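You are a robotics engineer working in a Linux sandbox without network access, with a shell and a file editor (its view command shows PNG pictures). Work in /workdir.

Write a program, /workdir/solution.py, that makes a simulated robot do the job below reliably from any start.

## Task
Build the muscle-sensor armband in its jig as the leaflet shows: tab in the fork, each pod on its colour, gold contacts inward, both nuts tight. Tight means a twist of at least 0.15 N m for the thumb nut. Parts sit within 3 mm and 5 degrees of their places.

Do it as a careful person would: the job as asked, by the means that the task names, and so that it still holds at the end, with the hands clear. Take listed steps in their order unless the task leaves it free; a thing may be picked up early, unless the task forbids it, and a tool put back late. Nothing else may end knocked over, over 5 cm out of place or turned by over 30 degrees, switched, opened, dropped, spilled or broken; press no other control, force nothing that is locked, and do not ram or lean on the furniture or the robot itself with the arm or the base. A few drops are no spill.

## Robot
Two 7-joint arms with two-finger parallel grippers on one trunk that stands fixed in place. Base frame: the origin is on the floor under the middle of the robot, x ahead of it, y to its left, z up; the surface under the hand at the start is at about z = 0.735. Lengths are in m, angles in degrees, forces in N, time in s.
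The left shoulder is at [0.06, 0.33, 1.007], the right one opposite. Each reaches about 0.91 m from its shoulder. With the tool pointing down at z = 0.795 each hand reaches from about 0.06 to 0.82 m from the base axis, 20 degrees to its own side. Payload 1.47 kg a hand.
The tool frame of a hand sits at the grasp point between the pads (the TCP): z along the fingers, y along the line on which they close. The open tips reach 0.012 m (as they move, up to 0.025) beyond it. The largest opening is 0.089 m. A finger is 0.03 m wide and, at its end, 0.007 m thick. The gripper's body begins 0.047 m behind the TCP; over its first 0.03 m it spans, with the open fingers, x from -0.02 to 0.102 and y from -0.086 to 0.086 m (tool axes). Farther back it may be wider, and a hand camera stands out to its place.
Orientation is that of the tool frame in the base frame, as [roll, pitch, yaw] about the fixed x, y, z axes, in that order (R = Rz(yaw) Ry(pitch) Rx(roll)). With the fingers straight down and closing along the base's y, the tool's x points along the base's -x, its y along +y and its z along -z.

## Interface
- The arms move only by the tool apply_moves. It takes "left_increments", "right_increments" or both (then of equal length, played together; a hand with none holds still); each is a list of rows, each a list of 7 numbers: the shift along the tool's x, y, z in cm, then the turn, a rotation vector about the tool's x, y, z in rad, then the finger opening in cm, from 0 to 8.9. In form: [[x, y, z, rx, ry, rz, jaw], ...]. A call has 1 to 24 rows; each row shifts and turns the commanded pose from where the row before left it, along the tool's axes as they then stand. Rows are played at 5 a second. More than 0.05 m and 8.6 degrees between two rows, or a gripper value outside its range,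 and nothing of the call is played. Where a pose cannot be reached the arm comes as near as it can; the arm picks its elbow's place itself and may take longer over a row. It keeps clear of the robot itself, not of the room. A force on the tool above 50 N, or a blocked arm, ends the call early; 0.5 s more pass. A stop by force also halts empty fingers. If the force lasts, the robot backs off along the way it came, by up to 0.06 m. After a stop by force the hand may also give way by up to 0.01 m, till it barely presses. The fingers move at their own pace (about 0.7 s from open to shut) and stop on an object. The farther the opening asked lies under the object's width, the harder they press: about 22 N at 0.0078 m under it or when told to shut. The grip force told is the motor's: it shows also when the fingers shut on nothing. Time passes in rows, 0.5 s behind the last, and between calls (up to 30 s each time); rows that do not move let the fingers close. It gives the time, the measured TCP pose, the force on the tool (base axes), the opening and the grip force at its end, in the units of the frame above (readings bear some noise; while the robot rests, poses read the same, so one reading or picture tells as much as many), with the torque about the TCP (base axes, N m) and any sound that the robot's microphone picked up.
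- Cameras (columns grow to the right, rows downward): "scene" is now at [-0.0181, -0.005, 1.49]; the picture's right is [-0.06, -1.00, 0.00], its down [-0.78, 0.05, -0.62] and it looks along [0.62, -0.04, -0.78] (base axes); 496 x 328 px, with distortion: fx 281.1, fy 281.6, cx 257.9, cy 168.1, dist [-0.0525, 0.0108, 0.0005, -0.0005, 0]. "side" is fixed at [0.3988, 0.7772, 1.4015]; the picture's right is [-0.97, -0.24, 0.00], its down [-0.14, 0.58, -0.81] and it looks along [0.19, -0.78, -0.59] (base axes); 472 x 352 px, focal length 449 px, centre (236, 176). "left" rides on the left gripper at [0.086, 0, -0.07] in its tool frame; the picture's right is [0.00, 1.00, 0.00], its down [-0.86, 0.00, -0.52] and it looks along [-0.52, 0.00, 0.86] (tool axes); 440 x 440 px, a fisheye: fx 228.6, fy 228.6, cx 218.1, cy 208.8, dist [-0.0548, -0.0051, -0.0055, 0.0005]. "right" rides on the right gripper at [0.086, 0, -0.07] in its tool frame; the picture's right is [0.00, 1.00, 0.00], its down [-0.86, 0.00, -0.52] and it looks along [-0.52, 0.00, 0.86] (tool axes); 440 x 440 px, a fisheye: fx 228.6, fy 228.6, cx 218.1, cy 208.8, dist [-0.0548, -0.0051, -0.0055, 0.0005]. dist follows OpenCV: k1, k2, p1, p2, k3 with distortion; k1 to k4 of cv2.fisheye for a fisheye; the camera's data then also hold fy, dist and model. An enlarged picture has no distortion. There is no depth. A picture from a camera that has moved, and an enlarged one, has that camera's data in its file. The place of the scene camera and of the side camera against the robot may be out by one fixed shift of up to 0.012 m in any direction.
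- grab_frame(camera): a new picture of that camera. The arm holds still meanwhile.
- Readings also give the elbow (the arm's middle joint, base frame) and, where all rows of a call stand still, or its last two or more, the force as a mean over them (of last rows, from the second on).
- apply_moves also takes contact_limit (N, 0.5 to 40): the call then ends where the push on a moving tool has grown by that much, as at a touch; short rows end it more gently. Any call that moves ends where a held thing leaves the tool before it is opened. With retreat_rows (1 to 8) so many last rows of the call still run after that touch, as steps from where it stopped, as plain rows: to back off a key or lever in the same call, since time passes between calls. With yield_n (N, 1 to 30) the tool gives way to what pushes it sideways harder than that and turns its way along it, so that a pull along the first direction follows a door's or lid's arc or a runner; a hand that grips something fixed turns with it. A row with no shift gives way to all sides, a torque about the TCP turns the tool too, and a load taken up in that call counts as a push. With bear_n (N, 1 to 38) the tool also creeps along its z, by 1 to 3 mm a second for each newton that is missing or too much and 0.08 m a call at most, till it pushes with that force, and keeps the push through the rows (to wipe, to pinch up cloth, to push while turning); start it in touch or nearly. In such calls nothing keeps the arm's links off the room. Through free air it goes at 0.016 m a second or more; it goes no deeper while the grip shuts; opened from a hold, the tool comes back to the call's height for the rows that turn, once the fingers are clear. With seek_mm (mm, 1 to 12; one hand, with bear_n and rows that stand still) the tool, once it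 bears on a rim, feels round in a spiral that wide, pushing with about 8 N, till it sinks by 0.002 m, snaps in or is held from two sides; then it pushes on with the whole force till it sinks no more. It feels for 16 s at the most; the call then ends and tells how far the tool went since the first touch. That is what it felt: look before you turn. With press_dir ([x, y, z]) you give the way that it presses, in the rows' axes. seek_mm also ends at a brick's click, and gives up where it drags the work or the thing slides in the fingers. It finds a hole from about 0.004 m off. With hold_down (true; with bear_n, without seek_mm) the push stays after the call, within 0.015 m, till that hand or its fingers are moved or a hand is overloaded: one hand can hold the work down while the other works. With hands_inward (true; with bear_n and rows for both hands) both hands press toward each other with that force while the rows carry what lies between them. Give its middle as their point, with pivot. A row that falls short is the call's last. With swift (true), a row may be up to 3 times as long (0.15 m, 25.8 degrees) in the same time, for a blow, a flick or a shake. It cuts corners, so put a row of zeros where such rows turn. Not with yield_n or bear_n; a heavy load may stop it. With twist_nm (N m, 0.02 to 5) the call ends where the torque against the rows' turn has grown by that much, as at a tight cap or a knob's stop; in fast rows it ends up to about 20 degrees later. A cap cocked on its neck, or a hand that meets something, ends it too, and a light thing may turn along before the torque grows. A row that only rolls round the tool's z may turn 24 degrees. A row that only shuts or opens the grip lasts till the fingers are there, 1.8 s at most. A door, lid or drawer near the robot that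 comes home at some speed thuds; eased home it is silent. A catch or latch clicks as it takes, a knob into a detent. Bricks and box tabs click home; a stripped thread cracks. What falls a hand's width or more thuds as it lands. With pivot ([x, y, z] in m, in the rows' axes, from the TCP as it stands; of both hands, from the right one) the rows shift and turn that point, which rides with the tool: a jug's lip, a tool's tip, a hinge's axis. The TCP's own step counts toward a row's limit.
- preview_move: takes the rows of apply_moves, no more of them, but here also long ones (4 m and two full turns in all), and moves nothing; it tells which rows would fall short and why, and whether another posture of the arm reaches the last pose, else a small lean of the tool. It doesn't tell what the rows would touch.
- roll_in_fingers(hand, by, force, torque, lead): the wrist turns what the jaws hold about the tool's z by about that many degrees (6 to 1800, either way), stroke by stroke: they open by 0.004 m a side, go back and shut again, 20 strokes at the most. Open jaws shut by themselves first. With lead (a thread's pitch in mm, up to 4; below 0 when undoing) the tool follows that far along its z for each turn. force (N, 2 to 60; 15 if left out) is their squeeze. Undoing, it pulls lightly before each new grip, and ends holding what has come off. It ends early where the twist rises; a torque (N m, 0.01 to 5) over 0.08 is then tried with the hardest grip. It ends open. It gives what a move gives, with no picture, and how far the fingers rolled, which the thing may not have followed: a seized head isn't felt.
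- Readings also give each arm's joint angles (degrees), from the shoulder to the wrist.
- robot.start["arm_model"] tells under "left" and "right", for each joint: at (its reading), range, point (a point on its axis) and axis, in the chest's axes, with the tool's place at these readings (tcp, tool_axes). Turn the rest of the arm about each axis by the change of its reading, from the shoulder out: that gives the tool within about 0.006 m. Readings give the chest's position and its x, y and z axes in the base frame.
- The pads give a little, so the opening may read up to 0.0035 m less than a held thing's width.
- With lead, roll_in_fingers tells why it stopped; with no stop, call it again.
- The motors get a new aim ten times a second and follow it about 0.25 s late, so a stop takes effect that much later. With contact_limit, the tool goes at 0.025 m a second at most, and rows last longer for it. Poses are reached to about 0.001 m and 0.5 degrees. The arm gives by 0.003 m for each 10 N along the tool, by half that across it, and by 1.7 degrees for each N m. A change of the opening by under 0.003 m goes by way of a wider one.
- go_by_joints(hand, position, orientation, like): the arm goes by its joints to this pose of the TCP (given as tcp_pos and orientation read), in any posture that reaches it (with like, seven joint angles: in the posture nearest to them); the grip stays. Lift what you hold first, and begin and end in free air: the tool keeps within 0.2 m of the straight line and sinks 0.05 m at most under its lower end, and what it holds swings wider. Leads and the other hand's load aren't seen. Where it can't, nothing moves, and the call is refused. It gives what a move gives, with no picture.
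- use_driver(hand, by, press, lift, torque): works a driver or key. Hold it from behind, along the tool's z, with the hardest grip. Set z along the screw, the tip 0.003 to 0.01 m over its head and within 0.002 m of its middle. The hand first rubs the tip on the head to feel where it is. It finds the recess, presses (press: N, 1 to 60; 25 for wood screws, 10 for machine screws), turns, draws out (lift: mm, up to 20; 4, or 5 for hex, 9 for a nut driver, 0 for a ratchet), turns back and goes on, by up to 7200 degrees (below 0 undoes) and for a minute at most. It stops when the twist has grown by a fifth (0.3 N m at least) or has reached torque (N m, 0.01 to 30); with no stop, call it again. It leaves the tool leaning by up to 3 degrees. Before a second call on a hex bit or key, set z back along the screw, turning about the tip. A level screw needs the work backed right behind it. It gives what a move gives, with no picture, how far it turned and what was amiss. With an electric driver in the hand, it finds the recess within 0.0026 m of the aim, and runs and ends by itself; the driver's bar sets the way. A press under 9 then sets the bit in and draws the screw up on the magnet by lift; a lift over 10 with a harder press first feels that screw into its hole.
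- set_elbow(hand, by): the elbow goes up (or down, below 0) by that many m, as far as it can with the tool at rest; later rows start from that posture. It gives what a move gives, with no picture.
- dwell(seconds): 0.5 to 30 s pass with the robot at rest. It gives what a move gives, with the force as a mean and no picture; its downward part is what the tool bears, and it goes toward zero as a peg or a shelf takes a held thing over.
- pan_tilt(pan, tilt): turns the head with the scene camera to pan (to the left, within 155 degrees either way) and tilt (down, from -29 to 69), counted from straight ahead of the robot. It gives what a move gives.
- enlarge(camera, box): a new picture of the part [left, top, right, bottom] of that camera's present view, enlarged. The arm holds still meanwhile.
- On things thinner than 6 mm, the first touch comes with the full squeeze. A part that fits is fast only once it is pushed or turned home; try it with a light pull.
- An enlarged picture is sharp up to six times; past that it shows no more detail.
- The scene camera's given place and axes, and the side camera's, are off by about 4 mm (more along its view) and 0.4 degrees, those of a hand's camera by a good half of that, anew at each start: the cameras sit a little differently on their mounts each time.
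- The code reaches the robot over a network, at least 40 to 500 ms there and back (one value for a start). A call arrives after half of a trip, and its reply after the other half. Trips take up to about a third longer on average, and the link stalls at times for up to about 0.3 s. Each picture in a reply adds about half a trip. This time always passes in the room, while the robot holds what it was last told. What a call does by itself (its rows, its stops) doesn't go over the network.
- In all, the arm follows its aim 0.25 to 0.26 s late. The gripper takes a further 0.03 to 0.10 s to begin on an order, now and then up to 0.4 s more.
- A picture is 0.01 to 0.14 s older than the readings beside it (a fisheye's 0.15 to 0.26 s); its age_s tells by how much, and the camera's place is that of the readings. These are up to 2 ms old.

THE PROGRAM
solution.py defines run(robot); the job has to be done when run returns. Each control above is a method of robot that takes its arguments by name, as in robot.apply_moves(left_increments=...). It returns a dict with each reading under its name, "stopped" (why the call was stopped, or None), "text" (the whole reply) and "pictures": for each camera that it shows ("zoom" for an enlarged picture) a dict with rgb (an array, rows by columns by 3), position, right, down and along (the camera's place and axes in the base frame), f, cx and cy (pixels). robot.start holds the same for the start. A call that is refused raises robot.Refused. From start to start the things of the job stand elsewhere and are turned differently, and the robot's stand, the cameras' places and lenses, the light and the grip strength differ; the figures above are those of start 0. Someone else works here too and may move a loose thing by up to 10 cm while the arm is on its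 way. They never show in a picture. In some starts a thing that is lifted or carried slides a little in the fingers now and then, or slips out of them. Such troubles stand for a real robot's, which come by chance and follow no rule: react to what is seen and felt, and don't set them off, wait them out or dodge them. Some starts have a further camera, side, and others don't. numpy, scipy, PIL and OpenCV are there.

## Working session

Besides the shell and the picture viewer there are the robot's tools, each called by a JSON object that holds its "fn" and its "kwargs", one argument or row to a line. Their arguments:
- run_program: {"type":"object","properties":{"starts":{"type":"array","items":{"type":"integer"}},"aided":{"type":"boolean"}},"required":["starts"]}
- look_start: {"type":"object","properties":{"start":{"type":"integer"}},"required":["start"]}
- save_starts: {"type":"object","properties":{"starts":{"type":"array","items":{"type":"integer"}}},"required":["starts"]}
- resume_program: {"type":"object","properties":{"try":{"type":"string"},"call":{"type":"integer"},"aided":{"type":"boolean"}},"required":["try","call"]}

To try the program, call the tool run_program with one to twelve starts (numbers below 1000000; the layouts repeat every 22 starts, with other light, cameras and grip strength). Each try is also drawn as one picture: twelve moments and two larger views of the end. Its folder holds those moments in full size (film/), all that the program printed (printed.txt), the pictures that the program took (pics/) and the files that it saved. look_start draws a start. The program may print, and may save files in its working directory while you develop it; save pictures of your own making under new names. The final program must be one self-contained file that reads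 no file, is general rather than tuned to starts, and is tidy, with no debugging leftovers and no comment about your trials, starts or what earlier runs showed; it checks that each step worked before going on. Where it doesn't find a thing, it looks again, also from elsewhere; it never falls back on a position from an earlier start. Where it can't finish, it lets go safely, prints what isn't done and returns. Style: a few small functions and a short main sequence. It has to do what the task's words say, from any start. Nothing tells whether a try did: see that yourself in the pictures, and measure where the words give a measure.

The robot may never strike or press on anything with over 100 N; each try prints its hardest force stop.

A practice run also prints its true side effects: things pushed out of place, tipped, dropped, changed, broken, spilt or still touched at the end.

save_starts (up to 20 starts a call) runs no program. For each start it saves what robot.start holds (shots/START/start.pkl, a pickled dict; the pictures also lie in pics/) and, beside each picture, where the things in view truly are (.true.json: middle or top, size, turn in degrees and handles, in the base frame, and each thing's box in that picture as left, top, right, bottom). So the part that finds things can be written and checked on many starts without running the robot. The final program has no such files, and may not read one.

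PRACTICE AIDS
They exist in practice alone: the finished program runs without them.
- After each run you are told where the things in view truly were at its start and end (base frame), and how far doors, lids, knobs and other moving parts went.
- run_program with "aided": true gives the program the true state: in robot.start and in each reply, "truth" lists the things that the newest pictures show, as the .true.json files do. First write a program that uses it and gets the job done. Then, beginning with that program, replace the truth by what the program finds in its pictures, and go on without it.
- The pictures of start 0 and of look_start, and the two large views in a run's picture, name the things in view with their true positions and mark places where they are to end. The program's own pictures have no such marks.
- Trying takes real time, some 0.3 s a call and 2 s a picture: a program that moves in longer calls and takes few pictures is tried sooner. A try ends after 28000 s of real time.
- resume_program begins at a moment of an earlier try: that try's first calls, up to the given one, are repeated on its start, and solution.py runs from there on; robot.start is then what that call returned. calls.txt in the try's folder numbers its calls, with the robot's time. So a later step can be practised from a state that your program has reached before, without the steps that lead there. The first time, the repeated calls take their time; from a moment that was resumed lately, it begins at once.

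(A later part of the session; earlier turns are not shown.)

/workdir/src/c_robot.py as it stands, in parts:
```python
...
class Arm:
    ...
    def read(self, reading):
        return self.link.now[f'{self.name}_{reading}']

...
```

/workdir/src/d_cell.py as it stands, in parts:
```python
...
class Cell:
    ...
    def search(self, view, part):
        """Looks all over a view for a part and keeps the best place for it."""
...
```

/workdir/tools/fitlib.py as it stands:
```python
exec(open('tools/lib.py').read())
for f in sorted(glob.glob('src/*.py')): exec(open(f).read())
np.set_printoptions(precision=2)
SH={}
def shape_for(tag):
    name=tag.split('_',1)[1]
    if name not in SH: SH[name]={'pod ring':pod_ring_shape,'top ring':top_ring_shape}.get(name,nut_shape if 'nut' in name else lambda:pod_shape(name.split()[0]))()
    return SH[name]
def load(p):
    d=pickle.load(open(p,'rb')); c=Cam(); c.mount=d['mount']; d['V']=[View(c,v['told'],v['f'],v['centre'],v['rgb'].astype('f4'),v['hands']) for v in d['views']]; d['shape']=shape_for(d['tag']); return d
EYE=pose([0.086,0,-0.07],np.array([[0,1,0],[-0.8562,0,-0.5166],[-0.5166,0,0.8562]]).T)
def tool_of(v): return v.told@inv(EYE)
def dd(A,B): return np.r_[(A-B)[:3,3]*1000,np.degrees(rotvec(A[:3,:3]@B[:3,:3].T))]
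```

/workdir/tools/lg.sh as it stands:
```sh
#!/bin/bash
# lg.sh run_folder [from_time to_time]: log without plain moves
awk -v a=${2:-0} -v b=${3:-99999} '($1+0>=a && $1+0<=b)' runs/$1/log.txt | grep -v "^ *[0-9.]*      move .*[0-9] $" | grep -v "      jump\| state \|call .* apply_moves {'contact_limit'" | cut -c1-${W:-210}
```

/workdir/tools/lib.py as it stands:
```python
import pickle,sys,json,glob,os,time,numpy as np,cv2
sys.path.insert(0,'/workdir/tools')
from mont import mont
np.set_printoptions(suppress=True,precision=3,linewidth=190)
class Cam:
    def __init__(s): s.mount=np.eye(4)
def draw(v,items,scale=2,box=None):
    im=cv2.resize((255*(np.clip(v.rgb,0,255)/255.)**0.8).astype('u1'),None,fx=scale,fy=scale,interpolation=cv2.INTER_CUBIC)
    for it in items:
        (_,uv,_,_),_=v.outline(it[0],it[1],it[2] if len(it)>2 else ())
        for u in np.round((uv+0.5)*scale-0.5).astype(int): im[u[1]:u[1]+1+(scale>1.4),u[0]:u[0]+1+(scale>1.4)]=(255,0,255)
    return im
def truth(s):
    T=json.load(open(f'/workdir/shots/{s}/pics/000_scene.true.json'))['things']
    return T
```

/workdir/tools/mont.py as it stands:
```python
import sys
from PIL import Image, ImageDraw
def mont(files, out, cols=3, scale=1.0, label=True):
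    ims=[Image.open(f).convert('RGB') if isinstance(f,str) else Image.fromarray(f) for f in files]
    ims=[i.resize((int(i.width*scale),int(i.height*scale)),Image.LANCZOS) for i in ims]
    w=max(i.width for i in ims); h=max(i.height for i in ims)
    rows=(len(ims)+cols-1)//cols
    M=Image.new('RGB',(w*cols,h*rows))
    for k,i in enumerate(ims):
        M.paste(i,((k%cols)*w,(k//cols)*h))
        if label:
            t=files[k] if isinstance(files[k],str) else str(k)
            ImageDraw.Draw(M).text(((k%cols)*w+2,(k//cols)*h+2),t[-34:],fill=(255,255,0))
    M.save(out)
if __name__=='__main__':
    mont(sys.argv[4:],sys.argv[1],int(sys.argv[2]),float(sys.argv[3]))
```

{"fn": "resume_program", "kwargs": {
  "try": "013_start4",
  "call": 146,
  "aided": true
}}

```text
start 4: the program ran to its end; ended at 694 s after 130 calls; force stops 0; side effects: ab green is still touched; picture: runs/014_start4/film.png
truly, at the start (base frame, m): pod ring middle [0.623, 0.282, 0.768], turned -69.0 degrees; top ring middle [0.641, -0.061, 0.74], turned -153.0 degrees; sensor pod middle [0.766, 0.001, 0.762], turned -124.0 degrees; sensor pod middle [0.632, -0.291, 0.762], turned -75.0 degrees; sensor pod middle [0.561, 0.069, 0.77], turned -147.0 degrees; sensor pod middle [0.704, 0.494, 0.762], turned -147.0 degrees; sensor pod middle [0.472, -0.255, 0.762], turned 42.0 degrees; sensor pod middle [0.5, 0.203, 0.762], turned -113.0 degrees; sensor pod middle [0.691, 0.103, 0.77], turned 126.0 degrees; sensor pod middle [0.606, -0.353, 0.762], turned -37.0 degrees; thumb nut middle [0.813, -0.261, 0.742], turned 151.0 degrees; thumb nut middle [0.474, -0.123, 0.742], turned 140.0 degrees
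truly, at the end (base frame, m): pod ring middle [0.664, 0.124, 0.781], turned -93.0 degrees; top ring middle [0.641, -0.061, 0.74], turned -153.0 degrees; sensor pod middle [0.766, 0.001, 0.762], turned -124.0 degrees; sensor pod middle [0.632, -0.291, 0.762], turned -75.0 degrees; sensor pod middle [0.49, 0.051, 0.762], turned -137.0 degrees; sensor pod middle [0.678, 0.144, 0.77], turned 143.0 degrees; sensor pod middle [0.472, -0.255, 0.762], turned 42.0 degrees; sensor pod middle [0.5, 0.203, 0.762], turned -113.0 degrees; sensor pod middle [0.498, -0.03, 0.762], turned 135.0 degrees; sensor pod middle [0.606, -0.353, 0.762], turned -37.0 degrees; thumb nut middle [0.813, -0.261, 0.742], turned 151.0 degrees; thumb nut middle [0.474, -0.123, 0.742], turned 140.0 degrees; leaflet middle [0.902, 0.068, 0.868], turned -91.0 degrees; power bank middle [0.935, 0.45, 0.743], turned -82.0 degrees
seek 0 0 left -0.3 at [-0.3 -0.  -0.3] -> [-2.4 -1.7 -1. ] rot [ 0.4 -3.   0.4] F [-0.5, -0.2, 0.8] t 7.9 the left tool went since the first touch: [-0.0029, 0.0, -0.0006] / stopped in row 2 (left hand): it sank and bears again, or is held from two sides; the commanded pose is now the measured one
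seek 1 0 left -0.8 at [ 2.6 -0.7 -0.8] -> [-2.5 -3.1 -1.1] rot [-0.6 -0.2 -0.3] F [-1.2, -2.6, 9.5] t 17.0 the left tool went since the first touch: [-0.0059, 0.001, -0.0001]
seek 1.7 0 left -1.1 at [ 2.3  0.4 -1.1] -> [-2.5  0.3 -1.2] rot [-0.5 -0.4 -0.1] F [-0.6, -3.7, 8.6] t 17.2 the left tool went since the first touch: [-0.0046, 0.003, -0.0001]
seek 3 0 left -1.4 at [ 3.4  0.4 -1.4] -> [-1.7 -0.8 -1.7] rot [-0.4 -0.5 -0.2] F [-0.3, -2.5, 8.5] t 17.3 the left tool went since the first touch: [-0.0051, 0.0022, -0.0001]
seek 0 1.7 left -1.5 at [ 0.3  1.9 -1.5] -> [-0.2  8.3 -1.7] rot [ 0.  -0.2 -0.1] F [-1.6, 0.7, 7.8] t 17.2 the left tool went since the first touch: [0.0017, 0.0057, 0.0]
seek 0 -3 left -1.1 at [ 0.2 -2.3 -1.1] -> [-0.7  4.4 -1. ] rot [-0.1 -0.2 -0.2] F [-1.6, -0.4, 6.7] t 17.3 the left tool went since the first touch: [0.0028, 0.0063, 0.0]
seek -3 2 left -1.1 at [-4.1  2.2 -1.1] -> [-4.6  7.7 -2.3] rot [-0.1 -0.  -0.2] F [-2.7, -0.9, 7.5] t 17.2 the left tool went since the first touch: [0.0021, 0.0052, -0.0001]
yield 1.2 0 left -1.2 at [ 0.8 -1.1 -1.2] -> [ 2.5 -0.9 -1.5] rot [-0.2 -0.5 -0.2] F [-0.1, -0.1, 9.7] t 2.7 
yield 0 1.2 left -1.3 at [-0.3  1.8 -1.3] -> [ 1.   1.9 -2.4] rot [ 0.  -0.6 -0.1] F [-0.8, -0.3, 10.8] t 2.6 
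yield -1.8 0 left -2.5 at [-1.8  1.1 -2.5] -> [ 0.6  1.6 -2.7] rot [-0.2 -0.5  0.2] F [-0.4, 0.2, 9.8] t 2.7 
bear 1.2 0 left -1.6 at [ 2.7 -0.1 -1.6] -> [ 4.4  0.2 -1.8] rot [ 0.2 -0.3 -0.2] F [-1.8, 1.3, 9.9] t 2.7 
bear 0 1.2 left 1.4 at [-0.5  1.1  1.4] -> [0.9 1.7 1.2] rot [-0.  -0.4 -0.1] F [-1.6, 1.1, 9.5] t 2.7 
bear -1.8 0 left -1.0 at [-2.5 -0.4 -1. ] -> [-0.4 -0.  -1.8] rot [-0.2 -0.7  0.2] F [-1.8, 1.1, 9.5] t 2.7 
seek -4 0 left -1.0 at [-3.7 -0.5 -1. ] -> [-8.6 -2.6 -1.8] rot [-0.5 -0.5 -0.2] F [-0.6, -2.6, 9.2] t 17.3 the left tool went since the first touch: [-0.0056, 0.0016, -0.0001]
```

```bash
cd /workdir; head -40 runs/014_start4/log.txt | cut -c1-250; python3 tools/mont.py v/m1.jpg 4 0.75 $(ls runs/014_start4/o0*held*.jpg | head -4)
```

```text
 313.8      jump 147 left (270.0 450.0 1020.0|yaw 0.0 tilt 0.0) d[ 0.5 -0.3 -0.3] r[-0.2  0.1  0. ] elbow [-0.0994, 0.2428, 1.243]
 313.8   plan green pod ('left', '(0.0 -0.9 50.0|yaw -0.0 tilt 0.0)', 0.0168, '(704.7 494.2 785.0|yaw 33.0 tilt 0.0)') real 0.7
 319.6      jump 154 left (704.7 494.2 855.0|yaw 33.0 tilt 0.0) d[0.  0.1 0.3] r[-0.2  0.2 -0. ] elbow [0.2993, 0.3902, 1.1743]
 321.6      move 155 left 1 {'step': 0.02} (683.0 527.6 856.3|yaw 33.0 tilt 0.2) d[ 0.1 -0.1  1.3] r[-0.2  0.1 -0. ] F [0.4, 0.5, -0.3] gap 27.1 0.0 ey 0.40 q3 0 q7 15 
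 325.2      move 158 left 1 {'step': 0.02} (726.2 461.6 855.3|yaw 33.0 tilt 0.2) d[-0.3  1.   0.3] r[-0.2  0.1 -0. ] F [0.2, 0.5, 0.4] gap 27.1 0.1 ey 0.38 q3 1 q7 22 
 326.8   inspect green pod o001 g0.78 m86 (704.6 494.4 734.3|yaw 32.8 tilt 0.5) d[ 0.4 -0.5 -0.8] r[-0.5  0.2 -0.2]
 326.8   plan green pod ('left', '(0.0 -0.9 50.0|yaw -0.0 tilt 0.0)', 0.0168, '(705.3 494.1 784.3|yaw 32.8 tilt 0.5)') real 0.6
 332.6      jump 161 left (705.6 494.6 854.3|yaw 32.8 tilt 0.5) d[ 0.3 -0.   0.4] r[ 0.3 -0.1  0.2] elbow [0.2972, 0.3914, 1.1708]
 333.7      move 162 left 1 {'step': 0.01} (705.6 494.2 833.6|yaw 33.0 tilt 0.3) d[ 0.  -0.2 -0.7] r[ 0.2 -0.   0.2] F [0.6, -0.9, -0.2] gap 27.1 0.1 ey 0.39 q3 0 q7 19 
 336.9      move 163 left 1 {'step': 0.004, 'contact_limit': 5} (705.6 493.0 784.4|yaw 33.0 tilt 0.2) d[ 0.3 -1.1  0.1] r[ 0.3 -0.1  0.2] F [0.2, 0.8, 0.3] gap 27.1 0.0 ey 0.39 q3 0 q7 19 
 338.0      move 164 left 1 {} (705.6 493.7 784.9|yaw 33.0 tilt 0.2) d[ 0.3 -0.4  0.6] r[ 0.3 -0.1  0.2] F [0.7, 0.3, 0.4] gap 17.1 19.9 ey 0.40 q3 0 q7 19 
 340.1      move 165 left 2 {'step': 0.015} (706.0 493.2 873.4|yaw 32.9 tilt 0.3) d[ 0.7 -0.9  0.6] r[ 0.2 -0.   0.1] F [0.2, 0.4, -0.4] gap 17.1 20.0 ey 0.39 q3 -0 q7 19 
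 342.4      jump 166 left (685.9 141.7 872.7|yaw -35.6 tilt 0.3) d[0.2 0.8 0.2] r[ 0.2  0.  -0. ] elbow [0.2843, 0.266, 1.192]
 344.1   measure green pod o002 g0.71 m88 g0.72 m90 (686.9 143.4 821.6|yaw -32.5 tilt 2.4) in tool d[0.5 0.5 0.7] r[-0.   2.8 -3.3]
 346.6      move 169 left 1 {} (688.0 141.4 874.0|yaw -39.1 tilt 2.7) d[ 0.3  0.7 -0.1] r[-0.  -0.  -0.2] F [0.1, -0.2, 0.0] gap 17.1 20.1 ey 0.26 q3 1 q7 -21 
 351.4      move 170 left 1 {'step': 0.004, 'contact_limit': 4} (688.9 140.2 808.7|yaw -39.0 tilt 2.7) d[ 1.2 -0.5  1.1] r[-0.  -0.  -0.1] F [-0.1, -0.2, 0.0] gap 17.1 19.8 ey 0.26 q3 1 q7 -21 
 355.1      move 171 left 1 {'step': 0.001, 'contact_limit': 4} (687.4 140.9 794.3|yaw -39.0 tilt 2.6) d[-0.3  0.2  1.7] r[-0.2 -0.  -0.1] F [-0.1, -1.4, 2.0] gap 17.1 20.3 ey 0.26 q3 1 q7 -21 
 355.1   lower: left -0.3
 363.0    call 172 apply_moves {'bear_n': 10, 'seek_mm': 5, 'press_dir': [0.045362988129253774, 0.0017435316721533447, 0.9989690482719137]} stopped: stopped in row 2 (left hand): it sank and bears again, or is held from two sides; the commanded pose 
 364.8      move 173 left 2 {'step': 0.015} (684.3 140.3 873.5|yaw -38.5 tilt 2.6) d[-0.5 -0.5 -0.5] r[ 0.1  0.  -0.1] F [0.3, 0.2, -1.1] gap 17.1 20.0 ey 0.26 q3 1 q7 -19 
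 365.9      jump 174 left (687.7 140.7 874.1|yaw -38.9 tilt 2.7) d[ 0.  -0.   0.2] r[-0.1 -0.1  0.3] elbow [0.2929, 0.2623, 1.1804]
 367.5   measure green pod o003 g0.78 m111 g0.78 m111 (687.1 142.1 824.2|yaw -38.0 tilt 0.8) in tool d[ 0.7  0.4 -0.8] r[-0.8  0.2  2.5]
 370.7      move 177 left 1 {} (686.7 141.1 873.1|yaw -36.4 tilt 3.2) d[-0.3  0.3 -0.1] r[-0.   0.1 -0.1] F [0.2, -0.2, 0.0] gap 17.1 19.9 ey 0.26 q3 1 q7 -18 
 374.7      move 178 left 1 {'step': 0.004, 'contact_limit': 4} (689.3 138.7 806.2|yaw -36.4 tilt 3.2) d[ 1.5 -1.5 -0.2] r[-0.   0.1 -0.1] F [-0.1, -0.2, -0.4] gap 17.1 20.7 ey 0.25 q3 1 q7 -18 
 378.4      move 179 left 1 {'step': 0.001, 'contact_limit': 4} (688.7 138.7 792.6|yaw -36.4 tilt 3.1) d[ 0.9 -1.5  1.2] r[-0.1  0.  -0.1] F [0.2, -0.2, 1.4] gap 17.1 19.6 ey 0.25 q3 1 q7 -17 
 378.4   lower: left -0.8
 397.3      move 181 left 2 {'step': 0.015} (682.3 143.1 865.1|yaw -36.2 tilt 3.1) d[-0.8  3.4 -7.9] r[0.4 0.4 0.4] F [0.0, 0.4, -0.6] gap 17.1 19.9 ey 0.26 q3 1 q7 -18 STOP
 398.2      jump 182 left (687.0 140.8 873.2|yaw -36.3 tilt 3.2) d[-0.3  0.  -0.5] r[-0.2  0.2  0.1] elbow [0.2925, 0.2574, 1.1785]
 399.9   measure green pod o004 g0.78 m116 g0.77 m116 (685.9 143.6 822.3|yaw -36.4 tilt 0.9) in tool d[-0.6 -0.2  0.5] r[ 0.7 -0.4  0.8]
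 402.0      move 185 left 1 {} (687.7 140.9 872.8|yaw -35.6 tilt 2.7) d[ 0.3  0.2 -0.5] r[0.1 0.1 0. ] F [0.0, -0.7, 0.1] gap 17.1 19.7 ey 0.26 q3 1 q7 -17 
 406.2      move 186 left 1 {'step': 0.004, 'contact_limit': 4} (689.9 140.2 806.0|yaw -35.7 tilt 2.8) d[ 1.2  0.5 -0.8] r[ 0.2  0.  -0.1] F [0.1, -0.6, -0.1] gap 17.1 19.9 ey 0.26 q3 1 q7 -17 
 410.3    call 187 apply_moves {'contact_limit': 4} stopped: stopped in row 16 (left hand): the force on the tool changed by as much as was asked; the commanded pose now lies on the row's line, as far along as the tool got | left joints allow a turn 
 410.3      move 187 left 1 {'step': 0.001, 'contact_limit': 4} (689.4 139.7 792.7|yaw -35.7 tilt 2.7) d[ 0.7 -0.   0.9] r[ 0.1  0.1 -0.1] F [-0.4, 0.3, 0.4] gap 17.1 20.2 ey 0.25 q3 1 q7 -17 STOP
 410.3   lower: left -1.1
 429.4      move 189 left 2 {'step': 0.015} (684.1 144.2 865.7|yaw -35.8 tilt 2.7) d[-1.4  1.7 -7.5] r[ 0.5  0.5 -0. ] F [0.2, -0.3, 0.0] gap 17.1 19.9 ey 0.26 q3 2 q7 -18 STOP
 430.5      jump 190 left (687.4 140.7 873.3|yaw -35.6 tilt 2.6) d[-0.1 -0.  -0.4] r[ 0.   0.1 -0.2] elbow [0.2917, 0.2646, 1.1788]
 432.1   measure green pod o005 g0.76 m108 g0.77 m111 (686.5 143.1 822.3|yaw -34.8 tilt 0.4) in tool d[ 0.  -0.1  0.1] r[ 0.1  0.1 -1.1]
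 434.2      move 193 left 1 {} (687.4 140.9 872.8|yaw -36.8 tilt 2.7) d[ 0.   0.2 -0.6] r[ 0.1 -0.  -0. ] F [-0.6, 0.3, -1.2] gap 17.1 19.8 ey 0.26 q3 2 q7 -18 
 438.3      move 194 left 1 {'step': 0.004, 'contact_limit': 4} (690.6 139.1 806.3|yaw -36.8 tilt 2.7) d[ 0.8  0.2 -0.6] r[ 0.1 -0.  -0. ] F [-0.2, 0.2, -0.7] gap 17.1 19.5 ey 0.26 q3 2 q7 -18 
 442.4    call 195 apply_moves {'contact_limit': 4} stopped: stopped in row 16 (left hand): the force on the tool changed by as much as was asked; the commanded pose now lies on the row's line, as far along as the tool got | left joints allow a turn 
```

View /workdir/v/m1.jpg

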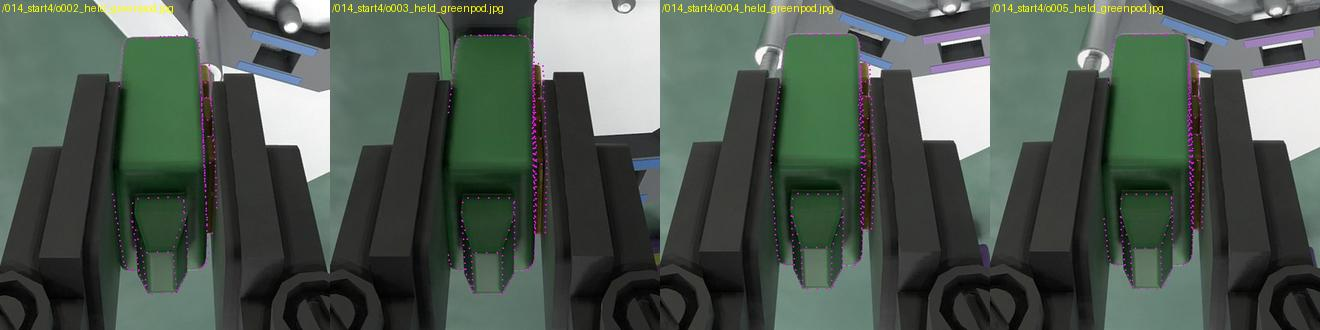

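```bash
cd /workdir && cat > tools/raw.py <<'EOF'
exec(open('tools/fitlib.py').read())
ims=[]
for p in sys.argv[4:]:
    d=load(p)
    for v in d['V']: ims.append(draw(v,[],1))
mont(ims,sys.argv[1],int(sys.argv[2]),float(sys.argv[3]),False)
EOF
python3 tools/raw.py v/m1.jpg 3 1 runs/013_start3/o02[45].pkl runs/013_start3/o03[78].pkl  runs/013_start2/o07[34].pkl
```

```text
(no output)
```

View /workdir/v/m1.jpg

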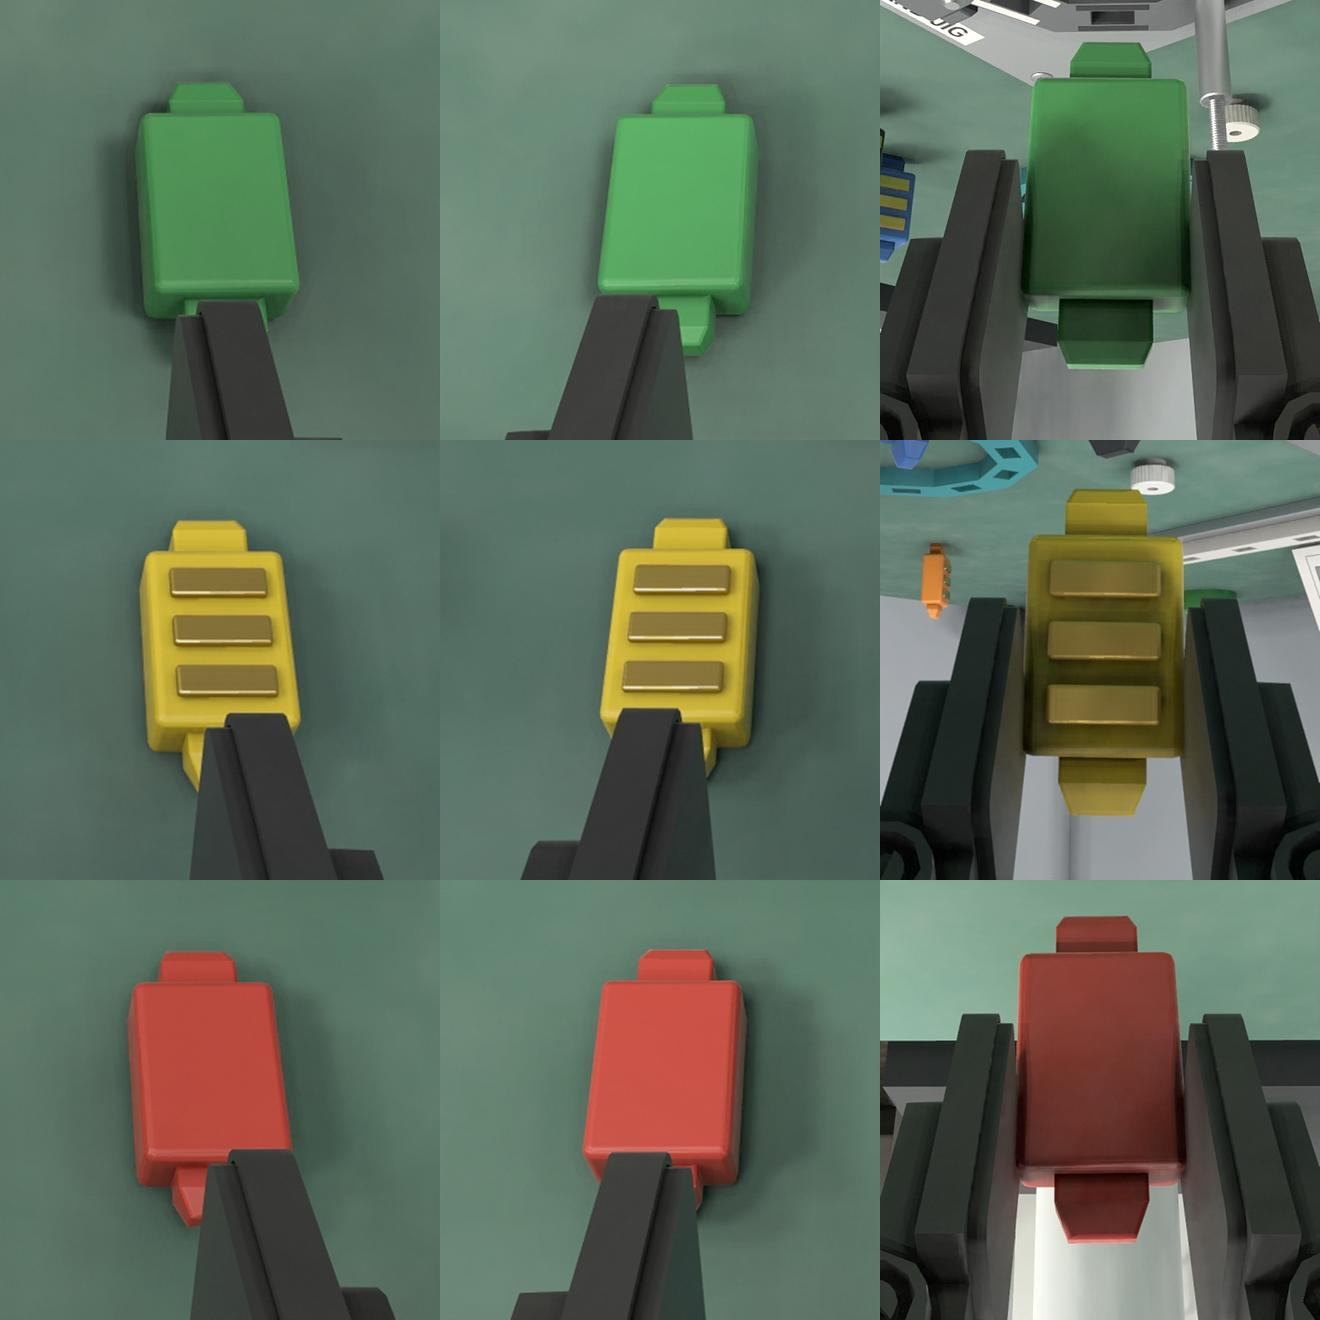

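```bash
cd /workdir && cat > tools/t18.py <<'EOF'
import re,glob,numpy as np
np.set_printoptions(suppress=True,precision=2,linewidth=190)
rows=[]
for f in glob.glob('runs/01[34]_*/log.txt'):
    L=open(f).read().split('\n'); M=[]
    for l in L:
        m=re.search(r" move \d+ (\w+) \d+ (\{.*?\}) \((.*?)\|yaw (\S+) tilt (\S+)\) d\[(.*?)\]",l)
        if m: M.append((m[1],m[2],np.array(m[3].split(),float),np.array(m[6].split(),float),'STOP' in l))
    for a,b,c in zip(M,M[1:],M[2:]):
        if "0.004, 'contact_limit': 4" in b[1] and '0.001' in c[1]: rows.append(np.r_[a[0]=='left',b[2],a[3][:2],b[3][:2],c[3][:2],c[3][2]])
R=np.array(rows); print(len(R))
for name,k in (('all',R[:,0]>-1),('far',R[:,1]>560),('near',R[:,1]<560),('fail',R[:,-1]>9),('left far',(R[:,0]==1)&(R[:,1]>560)),('right',R[:,0]==0)):
    r=R[k]; print(name,len(r),'mean',r[:,4:10].mean(0),'sd',r[:,4:10].std(0),'touch-entry',(r[:,8:10]-r[:,6:8]).mean(0),(r[:,8:10]-r[:,6:8]).std(0))
EOF
python3 tools/t18.py; awk '($1+0>=635 && $1+0<=760)' runs/013_start2/log.txt | grep -v "survey\|found\|state" | cut -c1-230
```

```text
93
all 93 mean [ 0.06 -0.02  0.22 -0.08  0.35 -0.14] sd [0.47 0.44 0.72 0.76 0.69 0.7 ] touch-entry [ 0.13 -0.06] [0.64 0.54]
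far 74 mean [ 0.1  -0.03  0.25 -0.1   0.37 -0.17] sd [0.47 0.47 0.68 0.76 0.69 0.7 ] touch-entry [ 0.12 -0.07] [0.6  0.57]
near 19 mean [-0.06  0.01  0.09 -0.02  0.24 -0.02] sd [0.43 0.29 0.87 0.75 0.71 0.66] touch-entry [0.15 0.  ] [0.78 0.4 ]
fail 25 mean [ 0.24 -0.21  0.36 -0.3   0.89 -0.49] sd [0.52 0.47 0.7  0.87 0.6  0.82] touch-entry [ 0.53 -0.19] [0.45 0.54]
left far 65 mean [ 0.1   0.01  0.31 -0.14  0.41 -0.23] sd [0.48 0.48 0.67 0.77 0.72 0.68] touch-entry [ 0.1  -0.09] [0.6  0.56]
right 14 mean [-0.07 -0.2   0.02  0.1   0.21  0.19] sd [0.37 0.32 0.82 0.72 0.51 0.76] touch-entry [0.19 0.09] [0.82 0.56]
 635.2   inspect yellow pod o039 g0.82 m109 (512.9 252.9 749.5|yaw 16.4 tilt 89.8) d[-0.3  0.   1.7] r[ 0.1 -0.4  0. ]
 635.2   plan yellow pod ('left', '(-18.6 -0.9 54.2|yaw 180.0 tilt 30.0)', 0.0168, '(458.7 253.4 767.9|yaw 0.4 tilt 60.2)') real 1.1
 641.2      jump 280 left (397.9 252.9 867.9|yaw 0.4 tilt 60.2) d[ 0.1 -0.2 -0.1] r[-0.1  0.2  0.1] elbow [-0.0283, 0.3612, 1.2886]
 642.3      move 281 left 1 {} (398.3 252.3 848.2|yaw 0.4 tilt 60.0) d[ 0.4 -0.6  0.3] r[0.  0.2 0.1] F [0.2, 0.1, 0.1] gap 27.9 0.2 ey 0.35 q3 -3 q7 162 
 644.3      move 282 left 1 {'step': 0.01} (415.1 252.6 792.8|yaw 0.4 tilt 60.0) d[-0.2 -0.4  0.1] r[0.  0.2 0.1] F [-0.6, -0.3, -0.1] gap 27.9 0.2 ey 0.31 q3 -3 q7 174 
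 647.7      move 283 left 1 {'step': 0.004, 'contact_limit': 5} (458.2 253.8 767.8|yaw 0.5 tilt 60.0) d[-0.5  0.4 -0.1] r[0.  0.2 0.2] F [0.5, 1.1, -0.9] gap 27.9 0.0 ey 0.30 q3 4 q7 176 
 648.9      move 284 left 1 {} (457.9 253.7 767.8|yaw 0.5 tilt 60.0) d[-0.8  0.3 -0.1] r[0.  0.2 0.2] F [1.0, 0.0, -0.4] gap 17.0 21.8 ey 0.30 q3 4 q7 176 
 651.1      move 285 left 2 {'step': 0.015} (458.0 253.6 870.3|yaw 0.5 tilt 59.9) d[-0.7  0.2 -0. ] r[0.  0.3 0.2] F [-0.6, -0.4, 1.0] gap 17.0 22.4 ey 0.33 q3 3 q7 164 
 652.4      move 286 left 1 {} (458.3 253.0 890.6|yaw 0.5 tilt 60.0) d[-0.4 -0.4  0.3] r[-0.   0.2  0.1] F [0.2, -0.2, 0.3] gap 17.0 22.3 ey 0.34 q3 3 q7 161 
 653.8      move 288 left 1 {'step': 0.015} (458.3 253.0 890.6|yaw 0.5 tilt 60.0) d[-0.4 -0.4  0.3] r[0.  0.2 0.2] F [-0.3, -0.4, -0.5] gap 17.0 22.4 ey 0.34 q3 3 q7 160 
 655.4      move 289 left 1 {} (458.3 253.0 890.6|yaw 0.5 tilt 60.0) d[-0.4 -0.4  0.3] r[0.  0.2 0.2] F [-0.1, -0.6, 1.0] gap 21.8 0.1 ey 0.34 q3 3 q7 160 
 657.4      move 290 left 2 {'step': 0.015} (398.1 252.3 924.5|yaw 0.5 tilt 59.9) d[ 0.2 -0.6 -0.6] r[0.  0.3 0.2] F [0.5, -0.2, -0.8] gap 21.8 0.0 ey 0.33 q3 10 q7 150 
 662.0      jump 291 left (270.0 450.0 1020.0|yaw 0.0 tilt 0.0) d[ 0.3 -0.2  0.2] r[ 0.1  0.2 -0.1] elbow [-0.0988, 0.2389, 1.24]
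 662.0   plan yellow pod ('left', '(-18.2 -0.9 46.5|yaw -0.0 tilt 60.0)', 0.0168, '(324.6 162.2 766.2|yaw -171.4 tilt 30.0)') real 1.8
 662.0 TRANSFER yellow pod seat (370.7 168.2 748.0|yaw 52.2 tilt 90.0)
 662.0   plan yellow pod ('left', '(-18.2 -0.9 46.5|yaw -0.0 tilt 60.0)', 0.0168, '(324.6 162.2 766.2|yaw -171.4 tilt 30.0)') real 1.7
 678.2      jump 298 left (290.0 157.0 851.4|yaw -171.4 tilt 30.0) d[ 0.2 -0.3 -0.2] r[ 0.3 -0.2 -0. ] elbow [-0.0293, 0.4227, 1.2766]
 680.1      move 299 left 1 {'step': 0.02} (295.7 118.4 851.9|yaw -171.5 tilt 30.1) d[-0.2  1.   0.5] r[ 0.1 -0.1 -0. ] F [-0.4, -0.4, -0.4] gap 27.8 0.1 ey 0.39 q3 5 q7 -78 
 684.8      move 302 left 1 {'step': 0.02} (284.3 196.9 852.3|yaw -171.5 tilt 30.1) d[0.3 0.4 0.9] r[ 0.1 -0.1 -0. ] F [-0.1, 0.2, -0.2] gap 27.8 0.1 ey 0.49 q3 -14 q7 -88 
 686.6   inspect yellow pod o041 g0.78 m90 (369.2 168.2 748.1|yaw -9.8 tilt 89.4) d[-1.5 -0.   0. ] r[-0.1 -0.6 -0.5]
 686.6   plan yellow pod ('left', '(-18.2 -0.9 46.5|yaw -0.0 tilt 60.0)', 0.0168, '(322.8 162.6 765.7|yaw -171.8 tilt 30.6)') real 1.3
 686.6 TROUBLE the left arm has no posture for its next pose
 694.3      move 305 left 2 {'step': 0.015} (249.5 190.6 912.4|yaw -171.5 tilt 30.2) d[ 0.1 -0.7  0.4] r[ 0.1 -0.2 -0. ] F [-0.3, -0.2, 0.7] gap 27.8 0.0 ey 0.56 q3 -6 q7 -93 
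 695.4      move 306 left 1 {} (249.3 190.8 932.1|yaw -171.5 tilt 30.1) d[-0.1 -0.5  0.1] r[ 0.1 -0.1 -0. ] F [-0.6, -0.2, 0.6] gap 27.8 0.1 ey 0.56 q3 -5 q7 -95 
 698.3      jump 307 left (270.0 450.0 1020.0|yaw 0.0 tilt 0.0) d[0.  0.3 0.6] r[-0.3 -0.   0.2] elbow [-0.0995, 0.2393, 1.2392]
 698.3   plan yellow pod ('left', '(-18.2 -0.9 46.5|yaw -0.0 tilt 60.0)', 0.0168, '(322.8 162.6 765.7|yaw -171.8 tilt 30.6)') real 1.8
 698.3 TRANSFER yellow pod seat (369.2 168.2 748.1|yaw -9.8 tilt 89.4)
 698.3   plan yellow pod ('left', '(-18.2 -0.9 46.5|yaw -0.0 tilt 60.0)', 0.0168, '(322.8 162.6 765.7|yaw -171.8 tilt 30.6)') real 2.0
 710.7      jump 314 left (287.5 157.8 871.5|yaw -171.8 tilt 30.6) d[-0.1 -0.1  0.6] r[-0.  -0.1  0.1] elbow [-0.044, 0.4494, 1.259]
 711.6      move 315 left 1 {} (287.2 157.4 852.2|yaw -171.8 tilt 30.8) d[-0.3 -0.4  0.7] r[ 0.1 -0.2  0.1] F [-0.1, 1.3, -0.5] gap 27.8 0.1 ey 0.43 q3 2 q7 -84 
 713.8      move 316 left 1 {'step': 0.02} (293.3 118.7 852.1|yaw -171.8 tilt 30.7) d[0.2 0.5 0.5] r[ 0.  -0.1  0. ] F [0.4, 0.3, 0.1] gap 27.8 0.1 ey 0.39 q3 7 q7 -78 
 718.1      move 319 left 1 {'step': 0.02} (281.6 197.0 851.3|yaw -171.8 tilt 30.7) d[-0.3 -0.4 -0. ] r[-0.  -0.1 -0. ] F [0.2, 0.7, 0.2] gap 27.8 0.0 ey 0.51 q3 -20 q7 -84 
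 719.9   inspect yellow pod o043 g0.78 m92 (369.4 168.2 747.9|yaw 0.9 tilt 89.6) d[ 0.2  0.  -0.1] r[0.1 0.2 0.1]
 719.9   plan yellow pod ('left', '(-18.2 -0.9 46.5|yaw -0.0 tilt 60.0)', 0.0168, '(323.1 162.5 765.8|yaw -171.8 tilt 30.4)') real 2.0
 728.8      jump 322 left (288.1 157.5 851.4|yaw -171.8 tilt 30.4) d[0.2 0.1 0.6] r[0.  0.2 0.1] elbow [-0.0263, 0.4284, 1.2754]
 730.6      move 323 left 1 {'step': 0.01} (298.8 159.1 809.2|yaw -171.7 tilt 30.2) d[0.7 0.2 0.3] r[-0.1  0.2  0.1] F [-0.2, 0.5, -0.1] gap 27.8 0.1 ey 0.36 q3 5 q7 -67 
 734.0      move 324 left 1 {'step': 0.004, 'contact_limit': 5} (323.3 162.9 766.7|yaw -171.7 tilt 30.2) d[0.2 0.4 0.9] r[-0.1  0.2  0.1] F [-0.6, -0.3, -0.7] gap 27.8 0.1 ey 0.31 q3 6 q7 -42 
 735.4      move 325 left 1 {} (323.1 162.9 766.6|yaw -171.7 tilt 30.2) d[-0.   0.4  0.8] r[-0.1  0.2  0.1] F [-0.5, 0.0, 0.8] gap 16.9 23.4 ey 0.31 q3 6 q7 -42 
 737.8      move 326 left 2 {'step': 0.015} (322.5 163.0 871.5|yaw -171.7 tilt 30.2) d[-0.6  0.5  0.8] r[-0.1  0.2  0. ] F [0.0, -0.4, -0.3] gap 16.9 22.9 ey 0.42 q3 -2 q7 -92 
 739.5      move 328 left 1 {'step': 0.015} (322.6 163.1 871.2|yaw -171.7 tilt 30.2) d[-0.5  0.6  0.5] r[-0.1  0.2  0.1] F [0.5, -0.4, -0.4] gap 16.9 22.9 ey 0.42 q3 -2 q7 -92 
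 741.2      jump 329 left (439.6 248.7 870.7|yaw -171.8 tilt 30.4) d[ 0.3  0.4 -0.1] r[ 0.1 -0.1  0. ] elbow [0.0207, 0.3366, 1.3003]
 754.6    call 332 apply_moves {'contact_limit': 3} stopped: stopped in row 6 (left hand): the force on the tool changed by as much as was asked; the commanded pose now lies on the row's line, as far along as the tool got | left j
 754.6      move 332 left 1 {'step': 0.002, 'contact_limit': 3} (438.9 248.7 766.6|yaw -171.8 tilt 30.4) d[-0.7 -0.   2.2] r[-0. -0. -0.] F [0.3, 0.0, 0.3] gap 16.9 22.8 ey 0.32 q3 9 q7 -43 STOP
 755.8      move 333 left 1 {} (438.9 248.6 766.6|yaw -171.8 tilt 30.4) d[-0.7 -0.1  0. ] r[-0. -0. -0.] F [0.2, 0.6, -0.3] gap 22.0 0.0 ey 0.32 q3 9 q7 -43 
 758.0      move 334 left 2 {'step': 0.015} (404.5 244.4 850.7|yaw -171.8 tilt 30.4) d[-0.1  0.6 -0.7] r[-0. -0. -0.] F [0.0, -0.1, 0.4] gap 22.0 0.1 ey 0.33 q3 3 q7 -102 
```

```bash
cd /workdir && W=200 tools/lg.sh 013_start3 1479 | grep -v "RESULT\|TRANSFER" | cut -c1-200; cat runs/013_start3/printed.txt | tail -3
```

```text
1479.4   inspect first nut o086 g0.23 m-12 g0.38 m12 g0.35 m6 g0.38 m5 (674.7 85.8 800.0|yaw 26.0 tilt 56.0) d[18.4 37.9  0.6] r[-41.  -38.4  10.6]
1479.4 TROUBLE the first nut is not where it seemed to be
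1494.8 survey o087 real 32 total 2617
1494.8   found first nut 0.63 (821.9 691.6 735.0|yaw 0.7 tilt 0.0)
1494.8   plan first nut ('left', '(-4.8 -2.8 33.4|yaw 30.0 tilt 30.0)', 0.0218, '(816.3 688.3 768.2|yaw 30.8 tilt 32.0)') real 0.8
1494.8   plan first nut ('left', '(-4.8 -2.8 33.4|yaw 30.0 tilt 30.0)', 0.0218, '(816.3 688.3 768.2|yaw 30.8 tilt 32.0)') real 0.5
1520.2   inspect first nut o088 g0.00 m-43 g0.00 m-17 g0.09 m-1 g0.12 m0 (787.3 668.5 720.8|yaw -13.7 tilt 64.3) d[-34.6 -23.1 -14.2] r[-47.3 -45.1 -33.2]
1520.2 TROUBLE the first nut is not where it seemed to be
1534.5 survey o089 real 25 total 2694
1534.5   found first nut 0.53 (562.1 96.2 743.0|yaw 0.6 tilt 0.0)
1534.5   plan first nut ('left', '(-1.3 0.0 32.2|yaw -0.0 tilt 15.0)', 0.0218, '(560.9 96.2 775.2|yaw 0.6 tilt 15.0)') real 2.7
1534.5   plan first nut ('left', '(-1.3 0.0 32.2|yaw -0.0 tilt 15.0)', 0.0218, '(560.9 96.2 775.2|yaw 0.6 tilt 15.0)') real 3.8
1564.2   inspect first nut o090 g0.00 m-inf g0.25 m-2 g0.21 m-6 g0.15 m-7 (625.8 83.4 803.2|yaw -143.0 tilt 58.2) d[ 63.7 -12.9  60.2] r[  25.8 -119.2   -6.6]
1564.2 TROUBLE the first nut is not where it seemed to be
1579.5 survey o091 real 21 total 2784
1579.5   found first nut 0.53 (795.0 698.6 735.0|yaw -0.6 tilt 0.0)
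1579.5   plan first nut ('left', '(-5.6 0.0 33.4|yaw 180.0 tilt 30.0)', 0.0218, '(789.4 698.7 768.4|yaw 179.4 tilt 30.0)') real 0.5
1579.5   plan first nut ('left', '(-5.6 0.0 33.4|yaw 180.0 tilt 30.0)', 0.0218, '(789.4 698.7 768.4|yaw 179.4 tilt 30.0)') real 0.5
1605.4   inspect first nut o092 g0.15 m-4 g0.20 m7 g0.21 m5 g0.26 m11 (827.8 676.4 725.8|yaw 7.6 tilt 85.9) d[ 32.9 -22.2  -9.1] r[-93.  -14.5  -3.3]
1605.4 TROUBLE the first nut is not where it seemed to be
1621.3 survey o093 real 29 total 2874
1621.3   found first nut 0.57 (787.7 734.8 735.0|yaw 0.6 tilt 0.0)
1621.3   plan first nut ('left', '(-4.8 -2.8 33.4|yaw 30.0 tilt 30.0)', 0.0218, '(782.9 732.0 768.4|yaw 30.6 tilt 30.0)') real 0.3
1621.3   plan first nut ('left', '(-4.8 -2.8 33.4|yaw 30.0 tilt 30.0)', 0.0218, '(782.9 732.0 768.4|yaw 30.6 tilt 30.0)') real 0.3
1645.1   inspect first nut o094 g0.00 m-49 g0.00 m-43 g0.00 m-40 g0.00 m-27 (755.8 765.2 717.4|yaw 9.1 tilt 31.4) d[-31.9  30.4 -17.6] r[17.8 25.9  3.9]
1645.1 TROUBLE the first nut is not where it seemed to be
1659.3 survey o095 real 20 total 2943
1659.3   found first nut 0.47 (562.1 73.4 743.0|yaw -0.3 tilt 0.0)
1659.3   plan first nut ('left', '(0.0 0.0 29.0|yaw 30.0 tilt 0.0)', 0.0218, '(562.1 73.4 772.0|yaw 29.7 tilt 0.0)') real 1.2
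1659.3   plan first nut ('left', '(0.0 0.0 29.0|yaw 30.0 tilt 0.0)', 0.0218, '(562.1 73.4 772.0|yaw 29.7 tilt 0.0)') real 1.3
1684.2   inspect first nut o096 g0.34 m6 g0.00 m-inf g0.15 m-inf g0.00 m-inf (562.3 80.1 715.5|yaw -108.5 tilt 73.6) d[  0.2   6.8 -27.5] r[  89.4  -24.7 -117. ]
1684.2 TROUBLE the first nut is not where it seemed to be
1698.2 survey o097 real 21 total 3012
1698.2   found first nut 0.47 (874.7 466.6 735.0|yaw -0.1 tilt 0.0)
1698.2   plan first nut ('left', '(-5.6 0.0 33.4|yaw -0.0 tilt 30.0)', 0.0218, '(869.1 466.6 768.4|yaw -0.1 tilt 30.0)') real 0.2
1698.2   plan first nut ('left', '(-5.6 0.0 33.4|yaw -0.0 tilt 30.0)', 0.0218, '(869.1 466.6 768.4|yaw -0.1 tilt 30.0)') real 0.3
1721.7   inspect first nut o098 g0.25 m8 g0.29 m22 g0.29 m22 g0.29 m22 (868.0 469.7 740.1|yaw 33.9 tilt 50.4) d[-6.7  3.1  5.1] r[34.8 36.9 21.6]
1721.7 TROUBLE the first nut is not where it seemed to be
1735.8 survey o099 real 30 total 3092
1735.8   found first nut 0.42 (562.4 126.7 743.0|yaw 0.3 tilt 0.0)
1735.8 SEEK first nut 0.4226179145056574 (562.4 126.7 743.0|yaw 0.3 tilt 0.0) [array([0.9, 0.5, 0.7])]
1766.5   sought 0.58 (871.7 214.8 735.0|yaw 0.0 tilt 0.0)
1766.5   plan first nut None real 0.3
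1786.9   inspect first nut o100 g0.00 m-inf g0.20 m20 g0.29 m26 g0.27 m26 (846.7 186.2 789.8|yaw -6.5 tilt 65.7) d[-25.  -28.6  54.8] r[-49.8 -44.1 -27.7]
1801.0 survey o101 real 16 total 3196
1801.0   found first nut 0.38 (562.4 26.9 743.0|yaw 0.4 tilt 0.0)
1801.0 SEEK first nut 0.381599613416903 (562.4 26.9 743.0|yaw 0.4 tilt 0.0) [array([0.9, 0.2, 0.7])]
1849.1   sought 0.56 (881.1 425.8 735.0|yaw 0.5 tilt 0.0)
1849.1   plan first nut ('left', '(-4.8 -2.8 33.4|yaw -150.0 tilt 30.0)', 0.0218, '(876.3 423.0 768.4|yaw -149.5 tilt 30.0)') real 0.4
1849.1   plan first nut ('left', '(-4.8 -2.8 33.4|yaw -150.0 tilt 30.0)', 0.0218, '(876.3 423.0 768.4|yaw -149.5 tilt 30.0)') real 0.4
1868.3   inspect first nut o102 g0.29 m21 g0.29 m21 g0.30 m22 g0.30 m22 (871.4 414.4 755.0|yaw -17.2 tilt 34.3) d[ -9.7 -11.4  20. ] r[-25.2 -23.7 -22.3]
1868.3 TROUBLE the first nut is not where it seemed to be
1883.3 survey o103 real 18 total 3325
1883.3   found first nut 0.38 (711.9 26.9 743.0|yaw 0.5 tilt 0.0)
1883.3 SEEK first nut 0.37843267566996464 (711.9 26.9 743.0|yaw 0.5 tilt 0.0) [array([0.9, 0.4, 0.7])]
1910.4   sought 0.50 (885.8 215.7 735.0|yaw -0.5 tilt 0.0)
1910.4   plan first nut None real 0.2
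1929.3   inspect first nut o104 g0.00 m-inf g0.00 m-inf g0.31 m20 g0.00 m-inf (854.2 220.4 787.3|yaw -52.9 tilt 18.1) d[-31.6   4.6  52.3] r[ 15.2  11.  -53.1]
1942.1 END real 3401
Trying again: the first nut is not where it seemed to be.
Trying again: the first nut is not where it seemed to be.
Gave up: the first nut does not go into its place. Not done: first nut, second nut
```

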